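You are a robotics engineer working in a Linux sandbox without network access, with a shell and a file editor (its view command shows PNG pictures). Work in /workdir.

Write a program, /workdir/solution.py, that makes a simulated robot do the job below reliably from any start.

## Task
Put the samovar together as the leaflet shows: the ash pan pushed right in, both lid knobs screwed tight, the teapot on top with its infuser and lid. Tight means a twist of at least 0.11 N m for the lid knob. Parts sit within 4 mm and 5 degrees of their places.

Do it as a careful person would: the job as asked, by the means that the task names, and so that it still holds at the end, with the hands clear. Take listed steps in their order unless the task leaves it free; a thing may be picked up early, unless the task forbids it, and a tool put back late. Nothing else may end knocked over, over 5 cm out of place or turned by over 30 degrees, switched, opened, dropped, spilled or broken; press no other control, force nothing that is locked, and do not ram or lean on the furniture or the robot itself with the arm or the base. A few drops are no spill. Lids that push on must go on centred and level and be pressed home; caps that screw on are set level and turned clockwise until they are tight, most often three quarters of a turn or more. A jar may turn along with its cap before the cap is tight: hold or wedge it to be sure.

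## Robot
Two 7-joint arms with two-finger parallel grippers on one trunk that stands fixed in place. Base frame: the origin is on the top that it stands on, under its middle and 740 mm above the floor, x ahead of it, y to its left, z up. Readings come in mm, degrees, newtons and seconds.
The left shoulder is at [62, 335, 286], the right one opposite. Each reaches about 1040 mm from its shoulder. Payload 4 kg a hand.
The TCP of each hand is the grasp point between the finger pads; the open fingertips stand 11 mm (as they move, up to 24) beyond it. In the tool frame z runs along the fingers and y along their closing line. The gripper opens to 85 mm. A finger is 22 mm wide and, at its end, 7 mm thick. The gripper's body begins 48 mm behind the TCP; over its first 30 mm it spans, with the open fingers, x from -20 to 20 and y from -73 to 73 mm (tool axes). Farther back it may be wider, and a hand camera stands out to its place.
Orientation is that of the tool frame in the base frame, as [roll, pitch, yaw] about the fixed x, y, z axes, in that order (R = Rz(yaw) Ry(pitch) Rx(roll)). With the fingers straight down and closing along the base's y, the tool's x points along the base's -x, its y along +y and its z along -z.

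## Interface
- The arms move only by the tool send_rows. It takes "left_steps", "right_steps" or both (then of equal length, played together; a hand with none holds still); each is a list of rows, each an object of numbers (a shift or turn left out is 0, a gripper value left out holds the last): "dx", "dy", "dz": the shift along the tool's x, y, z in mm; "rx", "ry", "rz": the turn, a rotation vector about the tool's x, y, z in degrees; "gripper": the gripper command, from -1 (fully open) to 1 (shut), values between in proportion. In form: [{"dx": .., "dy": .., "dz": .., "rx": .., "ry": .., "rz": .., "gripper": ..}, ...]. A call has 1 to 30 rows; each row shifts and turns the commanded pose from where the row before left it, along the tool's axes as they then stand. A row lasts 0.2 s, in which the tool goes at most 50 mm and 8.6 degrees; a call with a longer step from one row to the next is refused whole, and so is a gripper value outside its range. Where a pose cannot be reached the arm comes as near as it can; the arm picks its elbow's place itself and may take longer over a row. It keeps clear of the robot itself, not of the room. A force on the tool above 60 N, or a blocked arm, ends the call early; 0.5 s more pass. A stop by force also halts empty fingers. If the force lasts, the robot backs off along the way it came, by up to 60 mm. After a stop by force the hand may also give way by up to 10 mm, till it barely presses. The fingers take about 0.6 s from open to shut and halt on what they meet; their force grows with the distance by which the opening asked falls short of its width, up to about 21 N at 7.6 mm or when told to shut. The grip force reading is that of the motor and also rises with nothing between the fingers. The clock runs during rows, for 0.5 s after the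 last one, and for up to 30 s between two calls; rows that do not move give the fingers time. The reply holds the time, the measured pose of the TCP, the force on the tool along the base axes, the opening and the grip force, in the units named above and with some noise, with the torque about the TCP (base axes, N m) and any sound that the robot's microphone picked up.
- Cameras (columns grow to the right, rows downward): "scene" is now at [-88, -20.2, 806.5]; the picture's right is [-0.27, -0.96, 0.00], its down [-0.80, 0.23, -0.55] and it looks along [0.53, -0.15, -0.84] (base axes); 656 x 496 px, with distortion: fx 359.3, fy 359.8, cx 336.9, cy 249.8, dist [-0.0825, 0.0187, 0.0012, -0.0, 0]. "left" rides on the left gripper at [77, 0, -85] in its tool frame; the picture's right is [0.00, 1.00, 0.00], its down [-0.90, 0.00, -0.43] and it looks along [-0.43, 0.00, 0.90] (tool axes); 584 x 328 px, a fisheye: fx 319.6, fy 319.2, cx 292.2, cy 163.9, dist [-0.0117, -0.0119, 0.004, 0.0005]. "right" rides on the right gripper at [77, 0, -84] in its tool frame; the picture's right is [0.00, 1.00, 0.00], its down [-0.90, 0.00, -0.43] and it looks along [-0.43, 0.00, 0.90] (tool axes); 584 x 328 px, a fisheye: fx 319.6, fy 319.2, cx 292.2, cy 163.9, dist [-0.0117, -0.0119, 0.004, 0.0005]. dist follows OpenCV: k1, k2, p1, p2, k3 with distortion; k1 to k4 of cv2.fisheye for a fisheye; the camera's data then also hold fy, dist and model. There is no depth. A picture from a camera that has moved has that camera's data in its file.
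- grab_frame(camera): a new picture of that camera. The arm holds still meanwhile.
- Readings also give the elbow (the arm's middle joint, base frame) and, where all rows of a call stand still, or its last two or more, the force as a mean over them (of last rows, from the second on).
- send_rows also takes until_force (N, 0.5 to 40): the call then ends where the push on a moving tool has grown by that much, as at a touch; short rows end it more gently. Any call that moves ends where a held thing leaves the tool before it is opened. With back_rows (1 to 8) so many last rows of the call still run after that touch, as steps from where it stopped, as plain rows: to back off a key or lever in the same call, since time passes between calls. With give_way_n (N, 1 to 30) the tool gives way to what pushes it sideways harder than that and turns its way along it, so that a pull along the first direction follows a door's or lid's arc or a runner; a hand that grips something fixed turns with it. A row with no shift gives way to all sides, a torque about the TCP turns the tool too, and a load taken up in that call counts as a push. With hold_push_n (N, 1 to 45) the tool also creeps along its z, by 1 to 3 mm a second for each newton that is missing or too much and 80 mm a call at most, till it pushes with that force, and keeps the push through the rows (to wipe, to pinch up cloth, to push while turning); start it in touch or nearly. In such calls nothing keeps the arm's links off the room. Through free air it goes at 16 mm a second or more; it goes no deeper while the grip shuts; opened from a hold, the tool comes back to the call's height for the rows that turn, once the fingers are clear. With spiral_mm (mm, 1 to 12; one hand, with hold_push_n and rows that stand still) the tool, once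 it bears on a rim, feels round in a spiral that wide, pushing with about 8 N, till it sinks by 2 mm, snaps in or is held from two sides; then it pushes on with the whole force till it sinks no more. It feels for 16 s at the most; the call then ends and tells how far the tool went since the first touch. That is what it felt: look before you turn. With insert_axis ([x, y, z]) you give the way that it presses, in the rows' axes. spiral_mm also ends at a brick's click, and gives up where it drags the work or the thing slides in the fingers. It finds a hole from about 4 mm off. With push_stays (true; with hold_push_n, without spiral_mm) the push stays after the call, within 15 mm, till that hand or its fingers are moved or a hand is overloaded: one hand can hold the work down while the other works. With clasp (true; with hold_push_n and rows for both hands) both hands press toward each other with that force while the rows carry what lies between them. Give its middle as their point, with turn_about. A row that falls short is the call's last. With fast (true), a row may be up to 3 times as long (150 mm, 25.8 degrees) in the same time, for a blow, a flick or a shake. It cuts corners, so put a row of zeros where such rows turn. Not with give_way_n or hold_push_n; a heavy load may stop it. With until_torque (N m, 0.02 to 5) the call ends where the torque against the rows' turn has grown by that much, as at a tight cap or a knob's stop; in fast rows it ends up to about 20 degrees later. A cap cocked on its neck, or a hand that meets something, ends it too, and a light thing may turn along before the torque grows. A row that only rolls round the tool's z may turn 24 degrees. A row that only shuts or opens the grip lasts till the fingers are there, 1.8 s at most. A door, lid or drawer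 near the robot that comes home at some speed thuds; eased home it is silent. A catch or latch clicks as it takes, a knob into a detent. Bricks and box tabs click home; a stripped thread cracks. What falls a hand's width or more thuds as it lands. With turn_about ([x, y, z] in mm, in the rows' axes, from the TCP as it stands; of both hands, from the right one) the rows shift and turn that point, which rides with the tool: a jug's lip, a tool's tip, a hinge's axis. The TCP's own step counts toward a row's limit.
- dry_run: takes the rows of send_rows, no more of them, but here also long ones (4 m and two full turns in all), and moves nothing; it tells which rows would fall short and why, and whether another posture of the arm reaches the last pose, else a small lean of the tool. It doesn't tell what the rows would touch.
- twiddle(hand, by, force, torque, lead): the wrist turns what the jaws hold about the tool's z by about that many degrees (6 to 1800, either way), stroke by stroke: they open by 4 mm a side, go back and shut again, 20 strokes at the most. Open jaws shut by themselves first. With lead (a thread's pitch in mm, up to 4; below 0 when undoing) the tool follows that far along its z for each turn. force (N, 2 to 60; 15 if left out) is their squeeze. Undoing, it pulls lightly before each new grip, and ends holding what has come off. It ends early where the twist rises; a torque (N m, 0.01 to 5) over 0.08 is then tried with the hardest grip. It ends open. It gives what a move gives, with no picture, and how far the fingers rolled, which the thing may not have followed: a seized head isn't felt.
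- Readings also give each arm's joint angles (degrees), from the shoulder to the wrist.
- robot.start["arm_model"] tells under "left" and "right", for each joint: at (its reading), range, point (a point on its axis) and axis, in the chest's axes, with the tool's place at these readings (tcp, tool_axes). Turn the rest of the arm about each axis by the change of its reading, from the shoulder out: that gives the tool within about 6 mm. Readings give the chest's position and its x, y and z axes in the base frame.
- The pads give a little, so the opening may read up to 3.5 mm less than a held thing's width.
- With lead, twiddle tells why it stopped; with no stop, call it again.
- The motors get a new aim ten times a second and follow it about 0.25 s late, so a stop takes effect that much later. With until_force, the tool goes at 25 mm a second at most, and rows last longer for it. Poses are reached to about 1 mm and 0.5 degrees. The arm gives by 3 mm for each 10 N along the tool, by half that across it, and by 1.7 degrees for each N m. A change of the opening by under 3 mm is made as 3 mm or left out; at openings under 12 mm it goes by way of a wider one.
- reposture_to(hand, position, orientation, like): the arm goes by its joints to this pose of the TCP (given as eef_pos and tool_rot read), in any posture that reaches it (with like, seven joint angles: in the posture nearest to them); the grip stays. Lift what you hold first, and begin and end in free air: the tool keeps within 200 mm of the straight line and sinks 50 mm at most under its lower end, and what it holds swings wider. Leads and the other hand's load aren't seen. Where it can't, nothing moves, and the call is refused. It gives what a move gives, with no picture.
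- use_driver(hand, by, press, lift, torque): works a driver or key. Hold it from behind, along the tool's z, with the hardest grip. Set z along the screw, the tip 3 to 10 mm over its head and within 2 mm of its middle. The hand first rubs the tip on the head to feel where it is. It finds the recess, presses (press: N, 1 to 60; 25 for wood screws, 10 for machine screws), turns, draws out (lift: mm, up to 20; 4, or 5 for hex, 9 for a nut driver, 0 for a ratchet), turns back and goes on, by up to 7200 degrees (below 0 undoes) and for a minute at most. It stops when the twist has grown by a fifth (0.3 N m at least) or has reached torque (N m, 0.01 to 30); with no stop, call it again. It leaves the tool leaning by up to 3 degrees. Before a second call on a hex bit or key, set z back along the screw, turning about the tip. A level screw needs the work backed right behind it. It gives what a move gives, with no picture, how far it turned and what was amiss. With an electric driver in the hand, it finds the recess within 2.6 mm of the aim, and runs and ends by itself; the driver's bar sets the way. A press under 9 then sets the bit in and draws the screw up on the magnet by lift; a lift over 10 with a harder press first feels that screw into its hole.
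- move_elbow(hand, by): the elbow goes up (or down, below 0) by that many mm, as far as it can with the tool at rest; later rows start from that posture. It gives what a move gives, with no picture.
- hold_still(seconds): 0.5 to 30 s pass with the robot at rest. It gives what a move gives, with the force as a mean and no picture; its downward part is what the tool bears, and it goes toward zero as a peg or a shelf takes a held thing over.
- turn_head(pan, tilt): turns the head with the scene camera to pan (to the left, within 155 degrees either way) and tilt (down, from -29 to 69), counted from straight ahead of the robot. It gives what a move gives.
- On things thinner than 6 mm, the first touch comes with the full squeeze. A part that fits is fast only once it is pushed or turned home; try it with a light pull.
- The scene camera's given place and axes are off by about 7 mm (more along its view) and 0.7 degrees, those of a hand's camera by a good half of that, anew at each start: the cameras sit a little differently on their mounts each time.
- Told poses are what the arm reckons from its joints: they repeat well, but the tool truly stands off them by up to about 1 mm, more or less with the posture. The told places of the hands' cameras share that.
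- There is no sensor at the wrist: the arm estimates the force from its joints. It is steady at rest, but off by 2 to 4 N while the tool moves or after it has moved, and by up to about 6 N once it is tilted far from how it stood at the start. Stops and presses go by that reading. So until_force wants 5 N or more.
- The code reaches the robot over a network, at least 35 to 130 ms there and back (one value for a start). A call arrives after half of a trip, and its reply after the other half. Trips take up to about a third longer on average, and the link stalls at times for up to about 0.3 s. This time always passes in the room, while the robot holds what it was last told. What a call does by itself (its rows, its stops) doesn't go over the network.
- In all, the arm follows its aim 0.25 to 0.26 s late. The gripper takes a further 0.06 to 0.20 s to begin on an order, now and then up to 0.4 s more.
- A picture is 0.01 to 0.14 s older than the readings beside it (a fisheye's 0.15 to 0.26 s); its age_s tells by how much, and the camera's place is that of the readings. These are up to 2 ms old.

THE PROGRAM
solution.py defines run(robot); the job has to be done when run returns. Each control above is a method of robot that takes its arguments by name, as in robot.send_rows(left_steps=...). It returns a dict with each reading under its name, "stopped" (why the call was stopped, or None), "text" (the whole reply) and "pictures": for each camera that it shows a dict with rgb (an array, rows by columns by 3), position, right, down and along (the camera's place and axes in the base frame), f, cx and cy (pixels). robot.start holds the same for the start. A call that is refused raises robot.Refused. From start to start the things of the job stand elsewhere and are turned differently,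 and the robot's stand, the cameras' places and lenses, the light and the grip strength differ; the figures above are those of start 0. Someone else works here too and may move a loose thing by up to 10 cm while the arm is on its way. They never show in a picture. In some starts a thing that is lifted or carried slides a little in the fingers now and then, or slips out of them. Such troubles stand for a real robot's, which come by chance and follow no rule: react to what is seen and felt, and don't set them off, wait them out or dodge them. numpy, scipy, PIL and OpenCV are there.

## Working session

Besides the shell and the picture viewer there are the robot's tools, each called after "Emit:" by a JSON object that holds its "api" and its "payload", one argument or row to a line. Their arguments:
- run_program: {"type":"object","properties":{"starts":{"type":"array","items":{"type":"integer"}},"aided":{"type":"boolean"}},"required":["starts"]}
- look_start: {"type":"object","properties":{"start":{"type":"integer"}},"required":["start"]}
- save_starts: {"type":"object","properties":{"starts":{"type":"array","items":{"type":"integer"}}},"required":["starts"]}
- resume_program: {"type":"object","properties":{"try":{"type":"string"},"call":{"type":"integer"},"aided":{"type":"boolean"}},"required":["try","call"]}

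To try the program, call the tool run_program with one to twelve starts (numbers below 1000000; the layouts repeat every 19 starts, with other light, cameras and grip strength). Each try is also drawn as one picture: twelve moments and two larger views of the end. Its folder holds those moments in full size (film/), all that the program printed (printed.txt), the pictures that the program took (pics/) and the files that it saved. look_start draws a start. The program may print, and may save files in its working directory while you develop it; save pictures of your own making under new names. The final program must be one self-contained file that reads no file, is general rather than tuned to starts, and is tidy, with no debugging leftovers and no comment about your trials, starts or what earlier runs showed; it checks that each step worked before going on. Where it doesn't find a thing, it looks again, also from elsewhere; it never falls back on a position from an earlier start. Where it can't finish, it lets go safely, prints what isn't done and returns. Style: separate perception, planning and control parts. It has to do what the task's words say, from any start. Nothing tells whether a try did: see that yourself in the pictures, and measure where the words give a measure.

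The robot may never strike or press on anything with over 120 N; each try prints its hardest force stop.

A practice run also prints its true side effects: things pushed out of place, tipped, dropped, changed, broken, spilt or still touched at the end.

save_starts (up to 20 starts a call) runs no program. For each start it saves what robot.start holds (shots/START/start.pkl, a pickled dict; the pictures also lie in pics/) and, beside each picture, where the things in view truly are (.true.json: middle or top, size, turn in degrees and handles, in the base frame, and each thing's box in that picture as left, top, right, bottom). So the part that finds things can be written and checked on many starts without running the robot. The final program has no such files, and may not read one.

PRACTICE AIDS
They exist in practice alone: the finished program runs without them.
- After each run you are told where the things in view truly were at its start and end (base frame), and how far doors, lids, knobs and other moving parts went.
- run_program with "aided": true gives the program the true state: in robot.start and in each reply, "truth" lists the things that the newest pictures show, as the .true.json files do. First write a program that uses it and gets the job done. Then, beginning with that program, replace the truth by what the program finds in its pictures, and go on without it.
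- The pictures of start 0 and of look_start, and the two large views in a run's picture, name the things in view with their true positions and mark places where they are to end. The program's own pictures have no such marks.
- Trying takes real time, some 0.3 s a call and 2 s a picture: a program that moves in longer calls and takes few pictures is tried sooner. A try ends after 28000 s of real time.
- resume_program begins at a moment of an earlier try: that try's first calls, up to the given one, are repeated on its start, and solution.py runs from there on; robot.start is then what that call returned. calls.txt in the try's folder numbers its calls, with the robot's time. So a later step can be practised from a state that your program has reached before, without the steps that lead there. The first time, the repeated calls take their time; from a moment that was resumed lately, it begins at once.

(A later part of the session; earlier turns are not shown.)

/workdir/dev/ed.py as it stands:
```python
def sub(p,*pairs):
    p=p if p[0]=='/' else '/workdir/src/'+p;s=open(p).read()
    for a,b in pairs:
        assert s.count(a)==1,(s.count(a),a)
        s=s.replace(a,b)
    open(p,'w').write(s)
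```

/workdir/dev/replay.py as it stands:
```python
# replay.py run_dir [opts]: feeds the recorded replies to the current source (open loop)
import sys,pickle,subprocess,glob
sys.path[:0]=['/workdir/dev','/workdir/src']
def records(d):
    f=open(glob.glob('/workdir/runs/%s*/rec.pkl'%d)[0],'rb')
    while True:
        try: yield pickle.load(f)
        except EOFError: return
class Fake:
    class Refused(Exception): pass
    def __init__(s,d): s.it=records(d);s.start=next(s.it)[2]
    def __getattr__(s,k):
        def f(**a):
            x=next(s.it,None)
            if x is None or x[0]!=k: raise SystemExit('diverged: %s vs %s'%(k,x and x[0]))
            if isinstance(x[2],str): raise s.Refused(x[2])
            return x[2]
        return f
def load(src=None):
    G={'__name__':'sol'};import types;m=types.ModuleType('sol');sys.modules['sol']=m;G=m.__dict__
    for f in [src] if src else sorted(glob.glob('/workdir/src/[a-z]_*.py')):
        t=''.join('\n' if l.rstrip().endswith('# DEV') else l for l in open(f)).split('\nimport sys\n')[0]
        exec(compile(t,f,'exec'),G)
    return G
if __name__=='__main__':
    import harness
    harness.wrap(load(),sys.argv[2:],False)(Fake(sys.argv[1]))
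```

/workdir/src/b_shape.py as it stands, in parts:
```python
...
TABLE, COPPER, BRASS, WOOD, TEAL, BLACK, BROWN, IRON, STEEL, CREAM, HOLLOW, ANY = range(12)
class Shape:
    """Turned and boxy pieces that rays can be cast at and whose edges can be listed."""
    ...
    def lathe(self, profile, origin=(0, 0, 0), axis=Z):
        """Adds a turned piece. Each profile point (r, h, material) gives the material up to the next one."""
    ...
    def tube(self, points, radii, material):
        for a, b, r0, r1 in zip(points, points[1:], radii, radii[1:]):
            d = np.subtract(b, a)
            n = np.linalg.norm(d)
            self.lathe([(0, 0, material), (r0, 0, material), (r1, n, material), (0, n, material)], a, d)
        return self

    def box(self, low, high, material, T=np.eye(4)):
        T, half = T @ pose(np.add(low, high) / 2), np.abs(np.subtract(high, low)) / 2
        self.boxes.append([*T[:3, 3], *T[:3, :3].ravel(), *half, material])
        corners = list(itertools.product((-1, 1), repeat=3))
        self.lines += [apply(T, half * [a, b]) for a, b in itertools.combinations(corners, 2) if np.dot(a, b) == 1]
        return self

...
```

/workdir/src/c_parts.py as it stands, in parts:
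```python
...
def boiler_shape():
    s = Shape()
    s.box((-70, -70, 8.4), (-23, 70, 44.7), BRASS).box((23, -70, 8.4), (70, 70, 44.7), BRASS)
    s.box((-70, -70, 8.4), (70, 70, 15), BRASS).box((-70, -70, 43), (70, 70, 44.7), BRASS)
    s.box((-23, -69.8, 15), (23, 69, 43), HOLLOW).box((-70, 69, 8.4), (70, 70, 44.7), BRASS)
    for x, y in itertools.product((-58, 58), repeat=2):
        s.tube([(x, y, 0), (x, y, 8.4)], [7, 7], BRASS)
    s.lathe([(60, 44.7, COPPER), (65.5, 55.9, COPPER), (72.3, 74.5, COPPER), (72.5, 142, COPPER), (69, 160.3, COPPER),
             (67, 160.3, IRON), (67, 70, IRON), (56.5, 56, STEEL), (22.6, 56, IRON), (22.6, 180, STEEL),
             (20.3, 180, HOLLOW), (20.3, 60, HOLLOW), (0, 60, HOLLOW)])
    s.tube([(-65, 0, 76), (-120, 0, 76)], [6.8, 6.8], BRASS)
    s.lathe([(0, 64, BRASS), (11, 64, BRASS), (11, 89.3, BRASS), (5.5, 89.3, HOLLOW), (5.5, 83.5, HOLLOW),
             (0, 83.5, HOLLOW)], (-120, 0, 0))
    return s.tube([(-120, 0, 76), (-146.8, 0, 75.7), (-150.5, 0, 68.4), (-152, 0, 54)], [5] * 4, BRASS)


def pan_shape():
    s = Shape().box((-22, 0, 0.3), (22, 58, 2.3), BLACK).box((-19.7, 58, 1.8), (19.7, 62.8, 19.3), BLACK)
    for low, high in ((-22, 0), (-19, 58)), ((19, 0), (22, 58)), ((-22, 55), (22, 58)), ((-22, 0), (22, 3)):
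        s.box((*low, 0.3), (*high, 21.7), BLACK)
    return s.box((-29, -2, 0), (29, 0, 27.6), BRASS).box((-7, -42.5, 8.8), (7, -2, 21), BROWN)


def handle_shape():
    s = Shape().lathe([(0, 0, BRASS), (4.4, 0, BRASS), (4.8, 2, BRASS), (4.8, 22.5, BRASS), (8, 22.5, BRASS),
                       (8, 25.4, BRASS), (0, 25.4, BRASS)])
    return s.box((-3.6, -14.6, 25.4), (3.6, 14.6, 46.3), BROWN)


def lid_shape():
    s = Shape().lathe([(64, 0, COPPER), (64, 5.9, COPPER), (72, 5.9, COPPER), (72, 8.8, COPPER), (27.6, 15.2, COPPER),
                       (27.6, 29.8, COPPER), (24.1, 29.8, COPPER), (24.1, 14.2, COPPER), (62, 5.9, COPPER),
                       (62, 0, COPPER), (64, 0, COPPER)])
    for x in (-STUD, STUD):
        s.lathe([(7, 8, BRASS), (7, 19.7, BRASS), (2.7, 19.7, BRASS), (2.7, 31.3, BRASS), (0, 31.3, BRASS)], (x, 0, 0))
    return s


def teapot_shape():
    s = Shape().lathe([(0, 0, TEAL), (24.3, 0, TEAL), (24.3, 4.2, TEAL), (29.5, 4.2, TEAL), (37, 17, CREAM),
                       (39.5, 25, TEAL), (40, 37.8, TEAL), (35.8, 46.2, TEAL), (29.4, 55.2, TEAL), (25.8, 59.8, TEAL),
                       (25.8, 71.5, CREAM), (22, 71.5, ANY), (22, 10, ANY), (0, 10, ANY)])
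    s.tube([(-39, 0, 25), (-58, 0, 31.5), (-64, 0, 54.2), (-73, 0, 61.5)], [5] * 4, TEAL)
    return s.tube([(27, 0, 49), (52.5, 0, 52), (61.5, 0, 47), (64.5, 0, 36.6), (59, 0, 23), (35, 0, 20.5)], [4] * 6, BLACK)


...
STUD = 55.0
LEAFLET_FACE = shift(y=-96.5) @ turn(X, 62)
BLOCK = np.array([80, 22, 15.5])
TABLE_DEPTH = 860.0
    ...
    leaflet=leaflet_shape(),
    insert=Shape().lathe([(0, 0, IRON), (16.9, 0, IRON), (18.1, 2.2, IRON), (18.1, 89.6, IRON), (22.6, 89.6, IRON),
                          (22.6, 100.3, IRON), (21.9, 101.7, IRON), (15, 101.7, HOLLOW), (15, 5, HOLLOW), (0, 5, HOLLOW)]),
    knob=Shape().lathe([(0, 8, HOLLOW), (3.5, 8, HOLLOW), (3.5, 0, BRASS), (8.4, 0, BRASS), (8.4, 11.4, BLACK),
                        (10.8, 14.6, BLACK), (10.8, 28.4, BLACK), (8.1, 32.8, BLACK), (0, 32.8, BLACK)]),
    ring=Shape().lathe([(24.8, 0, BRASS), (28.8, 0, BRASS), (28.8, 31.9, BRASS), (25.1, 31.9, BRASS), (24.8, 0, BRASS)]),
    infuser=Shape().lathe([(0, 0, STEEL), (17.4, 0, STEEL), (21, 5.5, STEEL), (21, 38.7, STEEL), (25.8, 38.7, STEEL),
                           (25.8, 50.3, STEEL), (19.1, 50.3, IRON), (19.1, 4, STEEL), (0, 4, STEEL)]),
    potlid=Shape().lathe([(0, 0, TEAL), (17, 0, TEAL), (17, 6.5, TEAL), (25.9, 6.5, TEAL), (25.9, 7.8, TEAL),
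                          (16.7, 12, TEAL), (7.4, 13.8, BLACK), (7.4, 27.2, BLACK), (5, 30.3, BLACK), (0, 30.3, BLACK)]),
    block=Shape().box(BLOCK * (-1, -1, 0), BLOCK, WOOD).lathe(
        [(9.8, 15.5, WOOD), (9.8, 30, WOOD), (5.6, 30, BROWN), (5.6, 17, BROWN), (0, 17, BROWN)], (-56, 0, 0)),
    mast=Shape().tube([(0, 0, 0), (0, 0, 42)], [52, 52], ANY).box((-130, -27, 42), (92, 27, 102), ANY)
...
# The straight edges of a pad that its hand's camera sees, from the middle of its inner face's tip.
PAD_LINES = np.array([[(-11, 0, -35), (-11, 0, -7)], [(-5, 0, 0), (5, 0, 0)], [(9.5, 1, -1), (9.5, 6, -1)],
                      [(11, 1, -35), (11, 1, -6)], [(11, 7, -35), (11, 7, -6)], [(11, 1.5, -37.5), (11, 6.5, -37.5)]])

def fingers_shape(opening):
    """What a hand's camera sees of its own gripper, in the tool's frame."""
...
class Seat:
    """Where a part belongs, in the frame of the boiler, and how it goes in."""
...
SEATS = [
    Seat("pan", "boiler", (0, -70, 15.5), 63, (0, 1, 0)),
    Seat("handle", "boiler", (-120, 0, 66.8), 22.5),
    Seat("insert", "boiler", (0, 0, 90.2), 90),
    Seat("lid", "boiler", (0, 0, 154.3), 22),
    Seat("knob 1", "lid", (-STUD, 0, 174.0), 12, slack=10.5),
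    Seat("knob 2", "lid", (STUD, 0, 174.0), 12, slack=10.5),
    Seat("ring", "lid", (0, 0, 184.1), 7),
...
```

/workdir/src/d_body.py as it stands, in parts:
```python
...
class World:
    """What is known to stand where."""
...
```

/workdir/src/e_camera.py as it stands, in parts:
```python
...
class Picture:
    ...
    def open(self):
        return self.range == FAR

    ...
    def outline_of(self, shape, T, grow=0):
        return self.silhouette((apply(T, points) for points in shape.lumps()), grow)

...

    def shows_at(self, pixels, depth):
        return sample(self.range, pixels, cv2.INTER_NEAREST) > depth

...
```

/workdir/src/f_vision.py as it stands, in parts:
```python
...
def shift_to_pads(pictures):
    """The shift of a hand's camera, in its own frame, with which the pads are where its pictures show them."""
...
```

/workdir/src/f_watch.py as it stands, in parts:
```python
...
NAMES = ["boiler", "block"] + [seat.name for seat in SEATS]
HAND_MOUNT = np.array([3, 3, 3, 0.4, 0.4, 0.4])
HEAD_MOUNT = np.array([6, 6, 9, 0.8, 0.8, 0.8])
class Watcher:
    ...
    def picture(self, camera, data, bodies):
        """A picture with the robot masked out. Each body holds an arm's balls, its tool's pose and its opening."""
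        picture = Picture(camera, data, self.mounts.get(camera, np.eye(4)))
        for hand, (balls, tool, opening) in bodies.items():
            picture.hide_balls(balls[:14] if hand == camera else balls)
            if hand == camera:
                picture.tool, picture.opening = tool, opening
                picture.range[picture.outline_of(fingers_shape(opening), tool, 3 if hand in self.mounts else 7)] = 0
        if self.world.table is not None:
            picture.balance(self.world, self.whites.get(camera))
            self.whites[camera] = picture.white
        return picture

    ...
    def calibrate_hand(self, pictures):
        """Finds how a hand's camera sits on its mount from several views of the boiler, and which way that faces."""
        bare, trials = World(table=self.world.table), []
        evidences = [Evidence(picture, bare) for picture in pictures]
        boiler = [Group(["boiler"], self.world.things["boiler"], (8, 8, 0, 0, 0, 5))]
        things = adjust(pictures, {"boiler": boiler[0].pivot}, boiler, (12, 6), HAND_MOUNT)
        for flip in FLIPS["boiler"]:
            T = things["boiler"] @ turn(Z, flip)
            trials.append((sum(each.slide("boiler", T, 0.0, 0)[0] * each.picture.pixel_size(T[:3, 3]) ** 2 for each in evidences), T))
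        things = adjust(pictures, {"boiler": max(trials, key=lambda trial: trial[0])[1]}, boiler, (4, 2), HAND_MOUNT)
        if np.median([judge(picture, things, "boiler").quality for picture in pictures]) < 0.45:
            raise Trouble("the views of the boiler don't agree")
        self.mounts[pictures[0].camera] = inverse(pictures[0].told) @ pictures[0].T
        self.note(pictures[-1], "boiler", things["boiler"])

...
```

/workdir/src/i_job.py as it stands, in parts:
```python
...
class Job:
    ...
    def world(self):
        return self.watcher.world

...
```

```bash
cd /workdir && cat dev/fit3.py && cat dev/x_slot.py && ls runs && python3 -c "
import pickle
d=pickle.load(open('dev/fit3.pkl','rb'))
print(type(d))
import pprint
pprint.pprint(d if isinstance(d,dict) else d[0], width=200, compact=True)
" | cut -c1-400 | head -150
```

```text
from bundle import *
_,PAD2,M,L=pickle.load(open('/workdir/dev/fit2.pkl','rb'));PAD.update(PAD2)
for k in P: SHAPES[k]=B[k](P[k])
vs=from_rec('012',4)+from_rec('011',4,28)+from_pics('006',17)+from_pics('007',9,80)
for v,(key,tag,T,loc,th) in zip(vs,L):
    v.scene.w.things.update({k:T for k,T in th.items() if k!='teapot'});v.loc=loc;v.balance(v.scene.w)
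remask(vs,M)
bundle(vs,M,(4,3),shape_sig=0,pad_sig=.3)
bundle(vs,M,(2.5,2.5,2,2,2),fixed={('knob','ri'),('lid','rs'),('teapot','ri'),('pan','z0'),('pan','pz0'),('potlid','r0'),('potlid','z0'),('teapot','za'),('teapot','z3'),('teapot','z4'),('teapot','z5')},shape_sig=1.)
report()
for s in {id(v.scene):v.scene for v in vs}.values(): print({n:np.round(s.w.middle(n),1).tolist() for n in s.w.things})
pickle.dump((P,PAD,M,[(v.key,v.tag,v.T,v.loc,v.scene.w.things) for v in vs]),open('/workdir/dev/fit3.pkl','wb'))
def best(nm,n):
    c=[(np.linalg.norm(v.scene.w.middle(nm)-v.eye)+300*(1-Faces(v,v.scene.w.things,nm).share),i) for i,v in enumerate(vs) if nm in v.scene.w.things]
    return [crop(vs[i],vs[i].scene.w.things,nm,450,'%s %s'%(vs[i].key,vs[i].tag)) for d,i in sorted(c)[:n]]
b=best('boiler',8)
sheet(best('teapot',4)+[b[0],b[2],b[4],b[7]]+best('lid',2)+best('infuser',2),4)
# close views of slot, pan (aided; after the survey)
def _assemble(self):
    self.survey()
    w=self.world;rig=self.rig;out=[]
    B=w.things['boiler']
    def shot(point,dirn,dist,tag):
        best=None
        for hand in HANDS:
            tools=[]
            for roll in range(0,360,30):
                C=frame(point-unit(dirn)*dist,dirn,rotation(dirn,roll)@np.array([.1,.2,1.]))
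                # camera looks along (-.43,0,.9); aim a bit above the fingers
                T=C@turn(Y,20)@shift(-77,0,85)
                tools.append(T)
            st=self.planner.stance(self.world,hand,tools,[[0*Z]]*len(tools),[0]*len(tools),rig.posture(hand),hand_balls(85.))
            if st and (best is None or st.cost<best[1].cost): best=hand,st
        if not best: P('no view',tag);return
        try:
            self.use(best[0]);rig.open_to(best[0],85);self.travel(best[1].q)
        except Trouble as t: P(tag,t);return
        p=self.look();out.append((tag,p.camera,p.T,p.told));P('shot',tag,p.camera,p.eye)
    R=B[:3,:3]
    for az,el,d in [(0,25,190),(0,45,170),(30,30,190),(-30,30,190),(0,10,260)]:
        shot(apply(B,(0,-70,28)),R@rotation(Z,az)@rotation(X,-el)@Y,d,'slot %d %d'%(az,el))
    Pn=w.things['pan']
    for az,el,d in [(0,85,150),(90,35,170),(180,35,170),(270,35,170),(130,45,160)]:
        shot(apply(Pn,(0,20,10)),Pn[:3,:3]@rotation(Z,az)@rotation(X,-el)@Y,d,'pan %d %d'%(az,el))
    import pickle;pickle.dump((out,self.world.things,self.watcher.mounts),open('shots.pkl','wb'))
Job.assemble=_assemble
002_start1
003_start5
004_start5
005_start17
006_start17
007_start9
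008_start4
009_start4
010_start4
011_start4
012_start4
<class 'tuple'>
{'block': {'H': np.float64(14.892589519186174), 'R': np.float64(9.768309227795282), 'ri': np.float64(5.633008314565845), 'x': np.float64(56.06878343938927)},
 'boiler': {'b': np.float64(69.77821104655854),
            'dd': np.float64(11.916215733319238),
            'r0': np.float64(50.31180658994865),
            'r1': np.float64(66.0389395012764),
            'r2': np.float64(72.56569105191997),
            'r4': np.float64(72.89941149010126),
            'r5': np.float64(71.16500690670138),
            'r6': np.float64(67.98864434186315),
            'r7': np.float64(56.1233429802726),
            'rc': np.float64(22.341407275512253),
            'rci': np.float64(20.079407558455628),
            'rd': np.float64(4.807092804696564),
            'rp': np.float64(6.879974263535981),
            'rq': np.float64(4.897475946096946),
            'rs': np.float64(10.739819296831698),
            'rsi': np.float64(6.118266122159554),
            's0': np.float64(14.611788864360548),
            's1': np.float64(38.76586144547562),
            'sw': np.float64(23.09700352689479),
            'x1': np.float64(146.50236859938363),
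            'x2': np.float64(150.25234394745883),
            'x3': np.float64(152.06664292423162),
            'xd': np.float64(34.15435613832441),
            'xs': np.float64(120.02600070792197),
            'z1': np.float64(54.34464624174815),
            'z2': np.float64(72.6191773624055),
            'z3': np.float64(139.08932570888294),
            'z4': np.float64(138.77848384450485),
            'z7': np.float64(54.58864779002715),
            'zb0': np.float64(10.530706421231612),
            'zb1': np.float64(45.70841282057666),
            'zd': np.float64(25.79683872651763),
            'zs0': np.float64(59.7382810256126),
            'zs1': np.float64(86.02960368657631),
            'zt': np.float64(160.0562209967107),
            'ztap': np.float64(72.16222868922003),
            'zz1': np.float64(71.68720465710247),
            'zz2': np.float64(66.37842493240989),
            'zz3': np.float64(50.29456308053932)},
 'handle': {'H': np.float64(45.9701178689193),
            'R': np.float64(8.058659558634782),
            'r': np.float64(4.788878321108425),
            'r0': np.float64(4.08867018546667),
            't': np.float64(3.6459816875159308),
            'w': np.float64(14.584579560815111),
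            'z0': np.float64(1.8909776063891097),
            'z1': np.float64(19.733910010927346),
            'z2': np.float64(22.7136996415169),
            'z3': np.float64(25.853011709307086)},
 'infuser': {'H': np.float64(50.3672881907439),
             'R': np.float64(25.70816118804987),
             'r': np.float64(20.999244808850815),
             'r0': np.float64(17.312386715958112),
             'ri': np.float64(19.0161155832361),
             'z0': np.float64(5.7667510635862715),
             'z1': np.float64(39.08743904102555)},
 'insert': {'H': np.float64(102.03216690280293),
            'R': np.float64(22.506573214490764),
            'R2': np.float64(21.17931304721664),
            'r': np.float64(18.074242178999604),
            'r0': np.float64(16.49392909826301),
            'ri': np.float64(14.990112146160975),
            'z0': np.float64(2.8446028942761563),
            'z1': np.float64(90.00798826456486),
            'z2': np.float64(100.3900951382754)},
 'knob': {'H': np.float64(32.82082325756653),
          'R': np.float64(10.757378026007046),
          'r0': np.float64(8.360813096724783),
          'rb': np.float64(8.394936578500543),
          'ri': np.float64(3.500000988188015),
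          'rt': np.float64(8.082408292473612),
          'z0': np.float64(11.437212536255771),
          'z1': np.float64(14.597387193514558),
          'z2': np.float64(28.445060217966784)},
 'lid': {'R': np.float64(72.23099679929915),
         'rb': np.float64(6.971499454752062),
         'rc': np.float64(27.72763536366751),
         'ri': np.float64(24.090273061756548),
         'rk': np.float64(64.62975910483433),
         'rs': np.float64(2.700010785705076),
         'xs': np.float64(55.23762692563727),
         'z0': np.float64(5.882763458693693),
         'z1': np.float64(8.834038809769213),
         'z2': np.float64(15.385946907354015),
         'z3': np.float64(29.8311911732113),
         'z4': np.float64(14.312469885716046),
         'zb': np.float64(19.87334782404447),
         'zs': np.float64(31.360286676477738)},
 'pan': {'H': np.float64(20.29108105482826),
         'L': np.float64(57.10240662423405),
         'L2': np.float64(62.556613540009636),
         'h0': np.float64(8.432194210483775),
         'h1': np.float64(21.725814724944048),
         'hl': np.float64(41.37846636225408),
         'hw': np.float64(6.705152826625315),
         'n0': np.float64(1.526835830826939),
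         'n1': np.float64(19.073777084365535),
         'nw': np.float64(19.4235705531198),
         'pH': np.float64(27.821701998826363),
         'pt': np.float64(1.8198419381471607),
         'pw': np.float64(29.007338502434564),
         'pz0': np.float64(-9.506457709168666e-06),
         't': np.float64(2.1273816171172863),
         't1': np.float64(2.7270693628158384),
         't2': np.float64(3.1656771408672646),
         'w': np.float64(22.103769989549356),
         'z0': np.float64(0.2999974123389089)},
 'potlid': {'H': np.float64(29.297502921852473),
            'R': np.float64(26.060748958003114),
            'r0': np.float64(18.000000385578204),
            'r2': np.float64(17.16338869636051),
            'rk': np.float64(7.413812923319861),
            'rt': np.float64(5.00824147509404),
            'z0': np.float64(6.0000799787373245),
            'z1': np.float64(6.61021935961581),
            'z2': np.float64(11.065477753174367),
            'z3': np.float64(12.831676011656713),
            'z4': np.float64(26.279142154893375)},
 'ring': {'H': np.float64(31.79507625681549), 'R': np.float64(28.812901150047082), 'ri': np.float64(25.100163842884253), 'ri0': np.float64(24.417219487222575)},
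 'teapot': {'H': np.float64(70.68500339198017),
            'hr': np.float64(4.127887276000085),
            'hx0': np.float64(27.215114468641666),
            'hx1': np.float64(55.042488563001996),
            'hx2': np.float64(64.4263576191818),
            'hx3': np.float64(67.63937473527369),
            'hx4': np.float64(61.59118249565449),
            'hx5': np.float64(35.0616893897503),
            'hz0': np.float64(48.228264382678155),
            'hz1': np.float64(51.769304930959294),
            'hz2': np.float64(47.4296626334846),
            'hz3': np.float64(35.019104960511264),
            'hz4': np.float64(22.56710740825669),
            'hz5': np.float64(20.1752870632897),
            'r0': np.float64(33.23238172894972),
            'r1': np.float64(41.50734363066992),
            'r2': np.float64(41.27720864799397),
            'r3': np.float64(39.69282432345986),
            'r4': np.float64(36.393303623767416),
            'r5': np.float64(29.525113892509566),
            'ra': np.float64(36.840558895931686),
            'rf': np.float64(24.07199736860273),
            'ri': np.float64(22.000069906200906),
            'rn': np.float64(25.757324519741637),
            'sr': np.float64(5.050857613750305),
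            'sr0': np.float64(4.985796482117613),
            'sx0': np.float64(39.38883925299565),
            'sx1': np.float64(55.406209132920374),
            'sx2': np.float64(60.68592112078925),
```

```bash
cd /workdir && python3 -c "
import pickle
d=pickle.load(open('dev/fit3.pkl','rb'))
print({k:round(float(v),1) for k,v in d[0]['teapot'].items()})
print(d[1])
"
cat > /tmp/e.py <<'EOF'
from ed import sub
sub('c_parts.py',
('''    s.box((-70, -70, 8.4), (-23, 70, 44.7), BRASS).box((23, -70, 8.4), (70, 70, 44.7), BRASS)
    s.box((-70, -70, 8.4), (70, 70, 15), BRASS).box((-70, -70, 43), (70, 70, 44.7), BRASS)
    s.box((-23, -69.8, 15), (23, 69, 43), HOLLOW).box((-70, 69, 8.4), (70, 70, 44.7), BRASS)
    for x, y in itertools.product((-58, 58), repeat=2):
        s.tube([(x, y, 0), (x, y, 8.4)], [7, 7], BRASS)
    s.lathe([(60, 44.7, COPPER), (65.5, 55.9, COPPER), (72.3, 74.5, COPPER), (72.5, 142, COPPER), (69, 160.3, COPPER),
             (67, 160.3, IRON), (67, 70, IRON), (56.5, 56, STEEL), (22.6, 56, IRON), (22.6, 180, STEEL),
             (20.3, 180, HOLLOW), (20.3, 60, HOLLOW), (0, 60, HOLLOW)])
    s.tube([(-65, 0, 76), (-120, 0, 76)], [6.8, 6.8], BRASS)
    s.lathe([(0, 64, BRASS), (11, 64, BRASS), (11, 89.3, BRASS), (5.5, 89.3, HOLLOW), (5.5, 83.5, HOLLOW),
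             (0, 83.5, HOLLOW)], (-120, 0, 0))
    return s.tube([(-120, 0, 76), (-146.8, 0, 75.7), (-150.5, 0, 68.4), (-152, 0, 54)], [5] * 4, BRASS)
''','''    s.box((-70, -70, 10.4), (-23.1, 70, 45.8), BRASS).box((23.1, -70, 10.4), (70, 70, 45.8), BRASS)
    s.box((-70, -70, 10.4), (70, 70, 14.4), BRASS).box((-70, -70, 38.8), (70, 70, 45.8), BRASS)
    s.box((-23.1, -69.8, 14.4), (23.1, 69, 38.8), HOLLOW).box((-70, 69, 10.4), (70, 70, 45.8), BRASS)
    for x in (-58, -46, -34.2, 34.2, 46, 58):
        s.lathe([(4.8, 0, BLACK), (0, 0, BLACK)], (x, -70.1, 25.8), Y)
    for x, y in itertools.product((-54, 54), repeat=2):
        s.lathe([(8, 0, BLACK), (8, 10.4, BLACK)], (x, y, 0))
    s.lathe([(50.3, 45.8, COPPER), (66, 54.3, COPPER), (72.5, 72.6, COPPER), (72.7, 139, COPPER), (71.2, 160.1, COPPER),
             (68, 160.1, IRON), (68, 70, IRON), (56.1, 54.6, STEEL), (22.3, 54.6, IRON), (22.3, 180, STEEL),
             (20.1, 180, HOLLOW), (20.1, 60, HOLLOW), (0, 60, HOLLOW)])
    s.tube([(-69, 0, 72.2), (-120, 0, 72.2)], [6.9, 6.9], BRASS)
    s.lathe([(0, 59.8, BRASS), (10.8, 59.8, BRASS), (10.8, 86, BRASS), (5.9, 86, HOLLOW), (5.9, 79.7, HOLLOW),
             (0, 79.7, HOLLOW)], (-120, 0, 0))
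    return s.tube([(-126, 0, 72.2), (-146.5, 0, 71.7), (-150.3, 0, 66.4), (-152.1, 0, 50.3)], [4.9] * 4, BRASS)
'''),
('''    s = Shape().box((-22, 0, 0.3), (22, 58, 2.3), BLACK).box((-19.7, 58, 1.8), (19.7, 62.8, 19.3), BLACK)
    for low, high in ((-22, 0), (-19, 58)), ((19, 0), (22, 58)), ((-22, 55), (22, 58)), ((-22, 0), (22, 3)):
        s.box((*low, 0.3), (*high, 21.7), BLACK)
    return s.box((-29, -2, 0), (29, 0, 27.6), BRASS).box((-7, -42.5, 8.8), (7, -2, 21), BROWN)
''','''    s = Shape().box((-22, 0, 0.3), (22, 57.2, 2.3), BLACK).box((-19.5, 57.2, 1.6), (19.5, 62.7, 19.1), BLACK)
    for low, high in ((-22, 0), (-19.7, 57.2)), ((19.7, 0), (22, 57.2)), ((-22, 54.5), (22, 57.2)), ((-22, 0), (22, 3)):
        s.box((*low, 0.3), (*high, 20.8), BLACK)
    return s.box((-29, -2, 0), (29, 0, 27.8), BRASS).box((-6.8, -41.7, 8.4), (6.8, -2, 21.7), BROWN)
'''),
('''[(0, 0, BRASS), (4.4, 0, BRASS), (4.8, 2, BRASS), (4.8, 22.5, BRASS), (8, 22.5, BRASS),
                       (8, 25.4, BRASS), (0, 25.4, BRASS)])
    return s.box((-3.6, -14.6, 25.4), (3.6, 14.6, 46.3), BROWN)''','''[(0, 0, BRASS), (4.1, 0, BRASS), (4.8, 1.9, BRASS), (4.8, 19.8, BRASS), (8, 19.8, BRASS),
                       (8, 22.8, BRASS), (4, 22.8, BRASS), (4, 25.9, BRASS)])
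    return s.box((-3.6, -14.7, 25.9), (3.6, 14.7, 46.2), BROWN)'''),
('''[(64, 0, COPPER), (64, 5.9, COPPER), (72, 5.9, COPPER), (72, 8.8, COPPER), (27.6, 15.2, COPPER),
                       (27.6, 29.8, COPPER), (24.1, 29.8, COPPER), (24.1, 14.2, COPPER), (62, 5.9, COPPER),
                       (62, 0, COPPER), (64, 0, COPPER)])''','''[(64.6, 0, COPPER), (64.6, 5.9, COPPER), (72.2, 5.9, COPPER), (72.2, 8.8, COPPER),
                       (27.7, 15.4, COPPER), (27.7, 29.8, COPPER), (24.1, 29.8, COPPER), (24.1, 14.3, COPPER),
                       (62.6, 5.9, COPPER), (62.6, 0, COPPER), (64.6, 0, COPPER)])'''),
('(7, 19.7, BRASS), (2.7, 19.7, BRASS), (2.7, 31.3, BRASS), (0, 31.3, BRASS)','(7, 19.9, BRASS), (2.7, 19.9, BRASS), (2.7, 31.5, BRASS), (0, 31.5, BRASS)'),
('''[(0, 0, TEAL), (24.3, 0, TEAL), (24.3, 4.2, TEAL), (29.5, 4.2, TEAL), (37, 17, CREAM),
                       (39.5, 25, TEAL), (40, 37.8, TEAL), (35.8, 46.2, TEAL), (29.4, 55.2, TEAL), (25.8, 59.8, TEAL),
                       (25.8, 71.5, CREAM), (22, 71.5, ANY), (22, 10, ANY), (0, 10, ANY)])
    s.tube([(-39, 0, 25), (-58, 0, 31.5), (-64, 0, 54.2), (-73, 0, 61.5)], [5] * 4, TEAL)
    return s.tube([(27, 0, 49), (52.5, 0, 52), (61.5, 0, 47), (64.5, 0, 36.6), (59, 0, 23), (35, 0, 20.5)], [4] * 6, BLACK)''',
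'''[(0, 0, TEAL), (24.1, 0, TEAL), (24.1, 5.4, TEAL), (32.5, 5.4, TEAL), (36.8, 14, TEAL),
                       (41, 22.7, CREAM), (41, 32.3, TEAL), (39.7, 40, TEAL), (36.4, 47.5, TEAL), (29.5, 55.6, TEAL),
                       (25.8, 59.3, TEAL), (25.8, 71.3, CREAM), (22, 71.3, ANY), (22, 10, ANY), (0, 10, ANY)])
    s.tube([(-39, 0, 25), (-55.5, 0, 31.5), (-61, 0, 54), (-70.5, 0, 61)], [5] * 4, TEAL)
    return s.tube([(27, 0, 48.3), (55, 0, 51.8), (64.3, 0, 47.4), (67.5, 0, 35), (61.5, 0, 22.6), (35, 0, 20.2)], [4] * 6, BLACK)'''),
('BLOCK = np.array([80, 22, 15.5])','BLOCK = np.array([80, 22, 15.2])'),
('[(9.8, 15.5, WOOD)','[(9.8, 15.2, WOOD)'),
('''[(0, 0, IRON), (16.9, 0, IRON), (18.1, 2.2, IRON), (18.1, 89.6, IRON), (22.6, 89.6, IRON),
                          (22.6, 100.3, IRON), (21.9, 101.7, IRON), (15, 101.7, HOLLOW)''','''[(0, 0, IRON), (16.5, 0, IRON), (18.1, 2.8, IRON), (18.1, 90, IRON), (22.5, 90, IRON),
                          (22.5, 100.4, IRON), (21.2, 102, IRON), (15, 102, HOLLOW)'''),
('[(24.8, 0, BRASS), (28.8, 0, BRASS), (28.8, 31.9, BRASS), (25.1, 31.9, BRASS), (24.8, 0, BRASS)]','[(24.5, 0, BRASS), (28.8, 0, BRASS), (28.8, 31.9, BRASS), (25.1, 31.9, BRASS), (24.5, 0, BRASS)]'),
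('''(21, 5.5, STEEL), (21, 38.7, STEEL), (25.8, 38.7, STEEL),
                           (25.8, 50.3, STEEL), (19.1, 50.3, IRON)''','''(21, 5.8, STEEL), (21, 39, STEEL), (25.8, 39, STEEL),
                           (25.8, 50.5, STEEL), (19.1, 50.5, IRON)'''),
('''(17, 0, TEAL), (17, 6.5, TEAL), (25.9, 6.5, TEAL), (25.9, 7.8, TEAL),
                          (16.7, 12, TEAL), (7.4, 13.8, BLACK), (7.4, 27.2, BLACK)''','''(18, 0, TEAL), (18, 6, TEAL), (26, 6, TEAL), (26, 7.6, TEAL),
                          (17.2, 12, TEAL), (7.4, 13.8, BLACK), (7.4, 27.2, BLACK)'''),
('''[[(-11, 0, -35), (-11, 0, -7)], [(-5, 0, 0), (5, 0, 0)], [(9.5, 1, -1), (9.5, 6, -1)],
                      [(11, 1, -35), (11, 1, -6)], [(11, 7, -35), (11, 7, -6)], [(11, 1.5, -37.5), (11, 6.5, -37.5)]])''',
'''[[(-11, 0.12, -35), (-11, 0.12, -7)], [(-5, 0, 0.13), (5, 0, 0.13)],
                      [(9.5, 1, -0.85), (9.5, 6, -0.85)], [(11, 1.8, -35), (11, 1.8, -6)],
                      [(11, 6.75, -35), (11, 6.75, -6)], [(11, 1.5, -37.22), (11, 6.5, -37.22)]])'''),
('Seat("pan", "boiler", (0, -70, 15.5), 63, (0, 1, 0))','Seat("pan", "boiler", (0, -70, 14.3), 63, (0, 1, 0))'),
('Seat("handle", "boiler", (-120, 0, 66.8), 22.5)','Seat("handle", "boiler", (-120, 0, 66.4), 20)'),
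('(-STUD, 0, 174.0)','(-STUD, 0, 174.2)'),('(STUD, 0, 174.0)','(STUD, 0, 174.2)'),
)
EOF
PYTHONPATH=dev python3 /tmp/e.py; cat dev/bundle.py
```

```text
{'rf': 24.1, 'zf': 5.4, 'r0': 33.2, 'r1': 41.5, 'z1': 22.7, 'r2': 41.3, 'z2': 32.3, 'r3': 39.7, 'z3': 40.0, 'r4': 36.4, 'z4': 47.5, 'r5': 29.5, 'z5': 55.6, 'rn': 25.8, 'z6': 59.0, 'H': 70.7, 'ri': 22.0, 'sx0': 39.4, 'sz0': 24.3, 'sx1': 55.4, 'sz1': 31.9, 'sx2': 60.7, 'sz2': 54.0, 'sx3': 70.0, 'sz3': 61.1, 'sr0': 5.0, 'sr': 5.1, 'hx0': 27.2, 'hz0': 48.2, 'hx1': 55.0, 'hz1': 51.8, 'hx2': 64.4, 'hz2': 47.4, 'hx3': 67.6, 'hz3': 35.0, 'hx4': 61.6, 'hz4': 22.6, 'hx5': 35.1, 'hz5': 20.2, 'hr': 4.1, 'ra': 36.8, 'za': 14.0}
{'y1': np.float64(0.12219164044468094), 'z2': np.float64(0.1308458181401528), 'z3': np.float64(0.14942449202397656), 'y4': np.float64(0.8059233227356508), 'y5': np.float64(-0.2495893086184358), 'z6': np.float64(0.28490496358133627), 'tilt': np.float64(0.053965254805352886)}
# bundle adjustment of mounts, views, things, shape params and pad lines, with the src edge code
import sys;sys.path[:0]=['/workdir/dev','/workdir/src']
from vt import *
import params,f_vision,glob,json,rect
from replay import records
from scipy.spatial import cKDTree
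P,B=params.P,params.B
CAM={h:pose(p,rotation(Y,-25.48)@rotation(Z,90)) for h,p in (('left',(76.6,0,-84.88)),('right',(76.4,0,-84.37)))}
PAD=dict(y1=0.,z2=0.,z3=0.,y4=0.,y5=0.,z6=0.,tilt=0.)
PAD0=PAD_LINES.copy()
def padlines(p):
    L=PAD0.copy();L[0,:,1]+=p['y1'];L[1,:,2]+=p['z2'];L[2,:,2]+=p['z3'];L[3,:,1]+=p['y4'];L[4,:,1]+=p['y5'];L[5,:,2]+=p['z6']
    L[...,1]+=np.radians(p['tilt'])*(L[...,2]+19);return L
def vec(T): return np.r_[T[:3,3],rotvec(T[:3,:3])]
def mk(cam,data,op,key,scene,tag=''):
    p=Picture(cam,data);p.tool=p.tool0=p.told@inverse(CAM[cam]);p.opening=op;p.key=key;p.scene=scene;p.tag=tag;p.loc=np.zeros(6);p.pads=op>80;return p
class Scene:
    def __init__(s,start,things=None):
        s.w=World(table=tabs[start]);s.free={}
        for n,T in (things or {}).items(): s.w.things[n]=T
def truth_things(L,skip=('leaflet',)):
    th={}
    for t in L:
        k=params.NAMES[t['name']]
        if k in skip: continue
        n=k if k!='knob' else 'knob %d'%(1+('knob 1' in th))
        if k=='knob' and t['tilt']>5: continue
        R=rotation(Z,t['yaw']);T=pose(np.array(t['centre'])-R@SHAPES[k].centre,R)
        if T[2,3]<2: T[2,3]=0
        th[n]=T
    return th
def prepare(vs):
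    M={}
    for v in vs: v.balance(v.scene.w)
    for key in {v.key for v in vs}:
        L=[v for v in vs if v.key==key and v.pads][:6];M[key]=shift_to_pads(L) if L else np.eye(4)
    return M
def remask(vs,M):
    for v in vs:
        v.T=v.told@M[v.key];v.range[3:-3,3:-3]=FAR;v.range[v.outline_of(fingers_shape(v.opening),v.tool,3)]=0
def bundle(vs,M,rounds,fixed=(),maxd=400,loc=(.35,.06),shape_sig=1.5,pad_sig=.5):
    P0={n:dict(p) for n,p in P.items()};col={};n=0
    def slot(k,m):
        nonlocal n
        col[k]=np.arange(n,n+m);n+=m
    for k in M: slot(k,6)
    for v in vs: slot(id(v),6)
    scenes=list({id(v.scene):v.scene for v in vs}.values())
    for s in scenes:
        for nm in s.w.things: slot((id(s),nm),6)
    for k in P: slot(k,len(P[k]))
    slot('pad',len(PAD))
    for R in rounds:
        for k in P: SHAPES[k]=B[k](P[k])
        pert={k:[B[k](dict(P[k],**{j:P[k][j]+1e-4})) for j in P[k]] for k in P} if shape_sig else {}
        blocks=[]
        for v in vs:
            v.tool=v.tool0@screw(v.loc);v.T=v.tool@CAM[v.camera]@M[v.key];th=v.scene.w.things
            for nm,T in th.items():
                k=kind_of(nm)
                if k not in P or np.linalg.norm(v.scene.w.middle(nm)-v.eye)>maxd+(100 if k=='boiler' else 0) or nm in getattr(v,'skip',()): continue
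                e=Edges(v,th,nm,2.5)
                if len(e.points)<15: continue
                Js=np.zeros((len(e.points),len(P[k])))
                if shape_sig:
                    eye=apply(inverse(T),v.eye);sp=2.5*v.pixel_size(apply(T,SHAPES[k].centre));base=SHAPES[k].edges(eye,sp)[0]
                    idx=cKDTree(base).query(apply(inverse(T),e.points))[1]
                    for j,s2 in enumerate(pert[k]):
                        Q=s2.edges(eye,sp)[0]
                        if Q.shape==base.shape:
                            dd=(Q[idx]-base[idx])/1e-4
                            if np.abs(dd).max()<30: Js[:,j]=np.sum(dd@T[:3,:3].T*e.slopes,1)
                blocks.append((k,v,np.r_[col[v.key],col[id(v)],col[id(v.scene),nm],col[k]],np.c_[-e.rates(v.T),-e.rates(v.tool),e.rates(T),Js],*e.matches(R),e.worth))
            if v.pads:
                f_vision.PAD_LINES=padlines(PAD);e=PadEdges(v);Js=[]
                for j in PAD:
                    f_vision.PAD_LINES=padlines(dict(PAD,**{j:PAD[j]+1e-3}));Js.append(np.sum((PadEdges(v).points-e.points)*e.slopes,1)/1e-3)
                f_vision.PAD_LINES=padlines(PAD)
                blocks.append(('pad',v,np.r_[col[v.key],col['pad']],np.c_[-e.rates(v.T),np.array(Js).T],*e.matches(min(R,3)),e.worth))
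        H0=np.zeros(n);g0=np.zeros(n)
        def prior(k,x,sig): H0[col[k]]+=1/np.array(sig,float)**2;g0[col[k]]-=x/np.array(sig,float)**2
        for k in M: prior(k,vec(M[k]),[2.5,2.5,4.5,.4,.4,.4])
        for v in vs: prior(id(v),v.loc,[loc[0]]*3+[loc[1]]*3)
        for s in scenes:
            for nm in s.w.things: prior((id(s),nm),np.zeros(6),np.array(s.free.get(nm,(2,2,0,0,0,2)))+1e-4)
        for k in P: prior(k,np.array([P[k][j]-P0[k][j] for j in P[k]]),[1e-3 if (k,j) in fixed or not shape_sig else shape_sig for j in P[k]])
        prior('pad',np.array(list(PAD.values()))*(pad_sig>0),[1e-3 if ('pad',j) in fixed or not pad_sig else pad_sig for j in PAD])
        x=np.zeros(n)
        for width in np.geomspace(R*.7,.6,6):
            H=np.diag(H0);g=g0.copy();res={}
            for k,v,c,J,off,st,w in blocks:
                d=off-(J@x[c])[:,None];o=st*np.exp(-.5*(d/width)**2);o*=(w/(o.sum(1)+.15))[:,None]
                H[np.ix_(c,c)]+=J.T@(J*o.sum(1)[:,None]);g[c]+=J.T@np.sum(o*off,1);res.setdefault(k,[]).append([(o*d*d).sum(),o.sum(),w.sum()])
            x=np.linalg.solve(H,g)
        for k in M: M[k]=M[k]@screw(x[col[k]])
        for v in vs: v.loc=v.loc+x[col[id(v)]];v.tool=v.tool0@screw(v.loc);v.T=v.tool@CAM[v.camera]@M[v.key]
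        for s in scenes:
            for nm in s.w.things: s.w.things[nm]=s.w.things[nm]@screw(x[col[id(s),nm]])
        for k in P:
            for j,d in zip(P[k],x[col[k]]): P[k][j]+=d
        for j,d in zip(PAD,x[col['pad']]): PAD[j]+=d
        print(R,{k:'%.2f/%.2f'%(np.sqrt(np.sum(r,0)[0]/np.sum(r,0)[1]),np.sum(r,0)[1]/np.sum(r,0)[2]) for k,r in res.items()},flush=True)
    for k in P: SHAPES[k]=B[k](P[k])
    f_vision.PAD_LINES=padlines(PAD)
    for k in sorted(M): print(k,vec(M[k]))
    print('view rms',np.std([v.loc for v in vs],0),'pad',{k:round(float(v),2) for k,v in PAD.items()})
def report():
    for nm in P: print(repr(nm)+':dict('+','.join('%s=%.1f'%kv for kv in P[nm].items())+'),')
def from_pics(run,st,last=999):
    L=json.load(open(f'/workdir/shots/{st}/pics/000_scene.true.json'))['things']
    for t in L:
        if t['centre'][:2]==[423,-8]: t['centre'][:2]=[415,60];t['yaw']=32
    sc=Scene(st,truth_things(L));vs=[]
    for f in sorted(glob.glob(f'/workdir/runs/{run}*/pics/*.png'))[3:]:
        cam=f[:-4].split('_')[-1]
        if cam in HANDS and int(f.split('/')[-1][:3])<last: vs.append(mk(cam,rect.load(f),85.15,(run,cam),sc,f.split('/')[-1][:3]))
    return vs
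def from_rec(run,st,last=9999):
    vs=[]
    for i,(k,a,r) in enumerate(records(run)):
        if i==0: sc=Scene(st,truth_things(json.load(open(f'/workdir/shots/{st}/pics/000_scene.true.json'))['things']))
        if i>last: break
        if isinstance(r,str): continue
        if k!='grab_frame': rd=r
        elif a['camera'] in HANDS: c=a['camera'];vs.append(mk(c,r['pictures'][c],rd[c+'_opening'],(run,c),sc,str(i)))
    return vs
```

```bash
cd /workdir && cat > /tmp/e.py <<'EOF'
from ed import sub
sub('e_camera.py',
('''    def shows_at(self, pixels, depth):''','''    def hide_fingers(self):
        self.range[self.outline_of(fingers_shape(self.opening), self.tool, 3)] = 0

    def shows_at(self, pixels, depth):'''))
sub('f_watch.py',
('HAND_MOUNT = np.array([3, 3, 3, 0.4, 0.4, 0.4])','HAND_MOUNT = np.array([2.5, 2.5, 4.5, 0.4, 0.4, 0.4])'),
('''                picture.range[picture.outline_of(fingers_shape(opening), tool, 3 if hand in self.mounts else 7)] = 0
''','''                if hand not in self.mounts:
                    self.mounts[hand] = shift_to_pads([picture])
                    picture.T = picture.told @ self.mounts[hand]
                picture.hide_fingers()
'''),
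('''        bare, trials = World(table=self.world.table), []
''','''        bare, trials = World(table=self.world.table), []
        mount = self.mounts[pictures[0].camera] @ shift_to_pads(pictures)
        for picture in pictures:
            picture.T = picture.told @ mount
            picture.hide_fingers()
'''))
EOF
PYTHONPATH=dev python3 /tmp/e.py; timeout 500 python3 dev/replay.py 011 2>&1 | cut -c1-260 | head -70
```

```text
[0 t0 c7] room [1304.  864.] drawings 8.3 [401. 609.] <leaflet est-true [ 2.3 10.8  3.9] yaw 1.0 tilt 0.0/0> <boiler est-true [ 5.1  9.5 -0. ] yaw -0.1 tilt 0.0/0>
[10 t34 c13] mount left [-3.14  1.47 -2.34 -0.18  0.18 -0.14] [np.float64(0.77), np.float64(0.76), np.float64(0.81), np.float64(0.82)] <boiler est-true [ 0.3  0.1 -0. ] yaw 0.4 tilt 0.0/0>
[22 t74 c20] mount right [-0.75  1.03  1.14 -0.16  0.31 -0.13] [np.float64(0.76), np.float64(0.82), np.float64(0.81), np.float64(0.82)] <boiler est-true [ 0.4  0.3 -0. ] yaw 0.3 tilt 0.0/0>
[24 t79 c22] mount scene [  6.66   3.56 -12.61  -0.14   0.16  -0.09]
[24 t79 c31] room [1312.  872.] drawings 10.4 [399. 606.] <leaflet est-true [0.9 7.8 3.9] yaw -1.0 tilt 0.0/0> <boiler est-true [ 0.4  0.3 -0. ] yaw 0.3 tilt 0.0/0>
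[24 t79 c37]   review scene changed ['block new', 'teapot new', 'ring new', 'pan new', 'insert new', 'potlid new', 'knob 1 new', 'handle new', 'infuser new'] missing ['knob 2']
[24 t79 c44]   review left changed ['ring 7', 'potlid 12', 'knob 2 new'] missing []
[24 t79 c48] mount scene [ 9.   -1.08 -7.69 -0.46 -0.04  0.07]
[24 t79 c50]   review scene changed ['lid new', 'teapot new', 'ring new', 'potlid new'] missing []
[25 t79 c51] TAKE pan right seat lean -15 w 14 cost 43 [51. 57. -0. 55. 16. 68. 88.] [ 39.  52.  -0.  64. -16.  67. -76.]
[30 t109 c57]     send right at [541.4 117.3  57.8] err [ 2.2 -0.7  0.3] F [ 0.2 -0.6  0.3] op 27.5   
[31 t109 c57]   measure pan [579.7  89.3  13.9] 0.93/0.75/0.90 0.72/0.68/0.90 <pan est-true [-0.3  0.3 -0.1] yaw -0.8 tilt 0.0/0>
[33 t112 c57]     send right at [547.  113.8  30.2] err [ 1.9 -0.5 -0.2] F [-0.1  0.6  1.6] op 27.5   
[35 t113 c57]   in fingers pan [-2.36 -0.    1.5  -0.01  1.3   0.  ] px 2.42 0.30/0.71/0.84 op 14.0 <pan est-true [-0.6 -0.2 -0.1] yaw 0.2 tilt 0.0/0>
[38 t118 c57]     repo right at [760.7  24.5 392.4] err [ 190.5 -106.7  187.5] F [-0.7  0.9 -1.1] op 14.0  the arm fell short (array([44., 50., -4., 49., 11., 71., 51.]), array([44., 49., 10., 36., 33., 67., 95.]))
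pan: the arm fell short
[39 t123 c57]     repo right at [689.3  54.1 257.6] err [180.3 -70.9 157.4] F [-0.1  0.6 -2.2] op 14.0  the arm fell short (array([ 51.,  49.,  -0.,  72.,  15.,  50., 120.]), array([43., 50.,  8., 45., 16., 67., 39.]))
pan: the arm fell short
[40 t126 c58]     repo right at [589.1  82.1 158.9] err [-20.3 -17.4 -15.3] F [ 0.3  1.1 -0.8] op 14.0  the arm fell short (array([47., 49.,  4., 59., 15., 59., 80.]), array([ 41.,  51.,   4.,  55.,  -0.,  66., -19.]))
pan: the arm fell short
[41 t130 c58]     repo right at [479.6 110.8 106.5] err [-99.4  14.8   6.3] F [0.9 1.3 0. ] op 14.0  the arm fell short (array([ 33.,  64.,  -0.,  39., -15.,  80., -75.]), array([ 39.,  52.,   1.,  64., -18.,  67., -75.]))
pan: the arm fell short
diverged: reposture_to vs grab_frame
```

```bash
cd /workdir && grep -h "in fingers" runs/011*/printed.txt | cut -c1-220 | head -40; ls runs/011*/ runs/011*/pics | head -30
```

```text
[35 t113 c38]   in fingers pan [-1.79 -0.   -0.42 -0.03  2.25  0.02] px 3.15 0.31/0.70/0.83 op 14.0 <pan est-true [ 0.3 -0.9 -0.2] yaw 0.2 tilt 0.0/0>
[42 t130 c38]   in fingers pan [-0.1  -0.   -0.23 -0.05  0.2   0.04] px 2.78 0.32/0.78/0.83 op 14.0 <pan est-true [-0.8  1.1  0.2] yaw 0.1 tilt 0.1/0>
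[44 t131 c38]   in fingers pan [ 0.16 -0.   -0.95 -0.07  0.73  0.06] px 2.40 0.31/0.75/0.72 op 14.0 <pan est-true [-1.1  1.  -0.7] yaw -0.2 tilt 2.0/2>
[50 t139 c39]   in fingers pan [ 0.28 -0.   -0.93 -0.09  0.13  0.08] px 2.90 0.30/0.77/0.84 op 14.0 <pan est-true [-1.4  1.2 -0.7] yaw 0.1 tilt 1.5/2>
[68 t163 c48]   in fingers pan [ 0.26  0.   -0.86 -0.   -0.   -0.  ] px 0.86 0.31/0.71/0.82 op 14.0 <pan est-true [-1.   0.4 -0.2] yaw -0.7 tilt 0.0/0>
[72 t168 c48]   in fingers pan [ 1.12 -0.   -2.49 -0.03  1.    0.01] px 0.67 0.30/0.77/0.84 op 14.0 <pan est-true [-0.6  0.8 -0.7] yaw -0.1 tilt 0.3/0>
[74 t169 c49]   in fingers pan [ 0.93 -0.   -1.89 -0.    1.1  -0.01] px 0.95 0.30/0.75/0.75 op 14.0 <pan est-true [-0.4  0.8  0.3] yaw -0.2 tilt 0.3/0>
[80 t176 c49]   in fingers pan [ 2.47 -0.   -4.31 -0.    2.58 -0.02] px 1.81 0.30/0.71/0.81 op 14.0 <pan est-true [-0.5  0.6 -0.2] yaw -0.1 tilt 1.3/1>
[98 t195 c53]   in fingers pan [ 2.98  0.   -1.87 -0.01  0.16  0.02] px 2.41 0.31/0.66/0.76 op 14.0 <pan est-true [-2.5  2.6 -0.2] yaw -0.9 tilt 0.0/0>
[102 t200 c53]   in fingers pan [-2.93 -0.    2.69 -0.03  1.71  0.03] px 4.43 0.33/0.66/0.82 op 14.0 <pan est-true [-2.2  2.4  0.2] yaw -0.4 tilt 0.1/0>
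[104 t201 c53]   in fingers pan [ 3.05  0.05 -1.58 -0.06  0.92  0.07] px 1.32 0.30/0.72/0.71 op 14.0 <pan est-true [-2.3  3.2  0.4] yaw -0.2 tilt 1.5/2>
[110 t209 c54]   in fingers pan [ 4.47 -0.01 -4.64 -0.08  2.63  0.07] px 1.83 0.31/0.70/0.79 op 14.0 <pan est-true [-2.3  2.5  0.1] yaw 0.1 tilt 0.8/1>
[128 t226 c55]   in fingers pan [ 2.18  0.   -2.31  0.03  0.17 -0.03] px 0.99 0.30/0.73/0.77 op 14.0 <pan est-true [-1.7  2.3 -0.2] yaw -0.2 tilt 0.0/0>
[152 t274 c70]   in fingers pan [ 1.26  0.   -1.84  0.01  1.32 -0.01] px 0.93 0.30/0.75/0.82 op 14.0 <pan est-true [ 0.4 -0.3  0.8] yaw 179.5 tilt 0.2/173>
[156 t279 c71]   in fingers pan [-9.29 -0.26  7.79  0.06  0.22  0.17] px 5.19 0.33/0.74/0.85 op 14.0 <pan est-true [ 0.7 -0.8  0.8] yaw 179.6 tilt 0.3/173>
[158 t280 c71]   in fingers pan [-10.05  -0.32   9.86   0.02   0.02   0.26] px 4.45 0.32/0.73/0.77 op 14.0 <pan est-true [ 0.5 -0.5  1. ] yaw 179.9 tilt 1.3/172>
[164 t289 c71]   in fingers pan [-10.25  -0.19  10.08   0.01  -0.4    0.19] px 4.42 0.33/0.72/0.85 op 14.0 <pan est-true [ 0.4 -0.6  0.6] yaw -179.9 tilt 1.2/172>
[188 t330 c90]   in fingers pan [-8.47 -0.22  7.12  0.03  0.02  0.16] px 4.57 0.31/0.67/0.90 op 14.0 <pan est-true [ 0.9 -0.8  0.8] yaw -180.0 tilt 0.1/173>
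[192 t334 c90]   in fingers pan [-9.16 -0.13  8.35 -0.02  0.2   0.13] px 0.83 0.33/0.75/0.87 op 14.0 <pan est-true [ 0.5 -1.   1.1] yaw -180.0 tilt 0.2/173>
[194 t336 c90]   in fingers pan [-9.91 -0.04  8.68 -0.06  3.62  0.1 ] px 4.25 0.33/0.73/0.77 op 14.0 <pan est-true [ 0.9 -0.8  3.3] yaw -180.0 tilt 0.2/170>
runs/011_start4/:
calls.txt
film
film.png
pics
printed.txt
rec.pkl
solution.py

runs/011_start4/pics:
000_left.json
000_left.png
000_right.json
000_right.png
000_scene.json
000_scene.png
004_left.json
004_left.png
007_left.json
007_left.png
009_left.json
009_left.png
012_left.json
012_left.png
020_right.json
020_right.png
023_right.json
023_right.png
025_right.json
025_right.png
```

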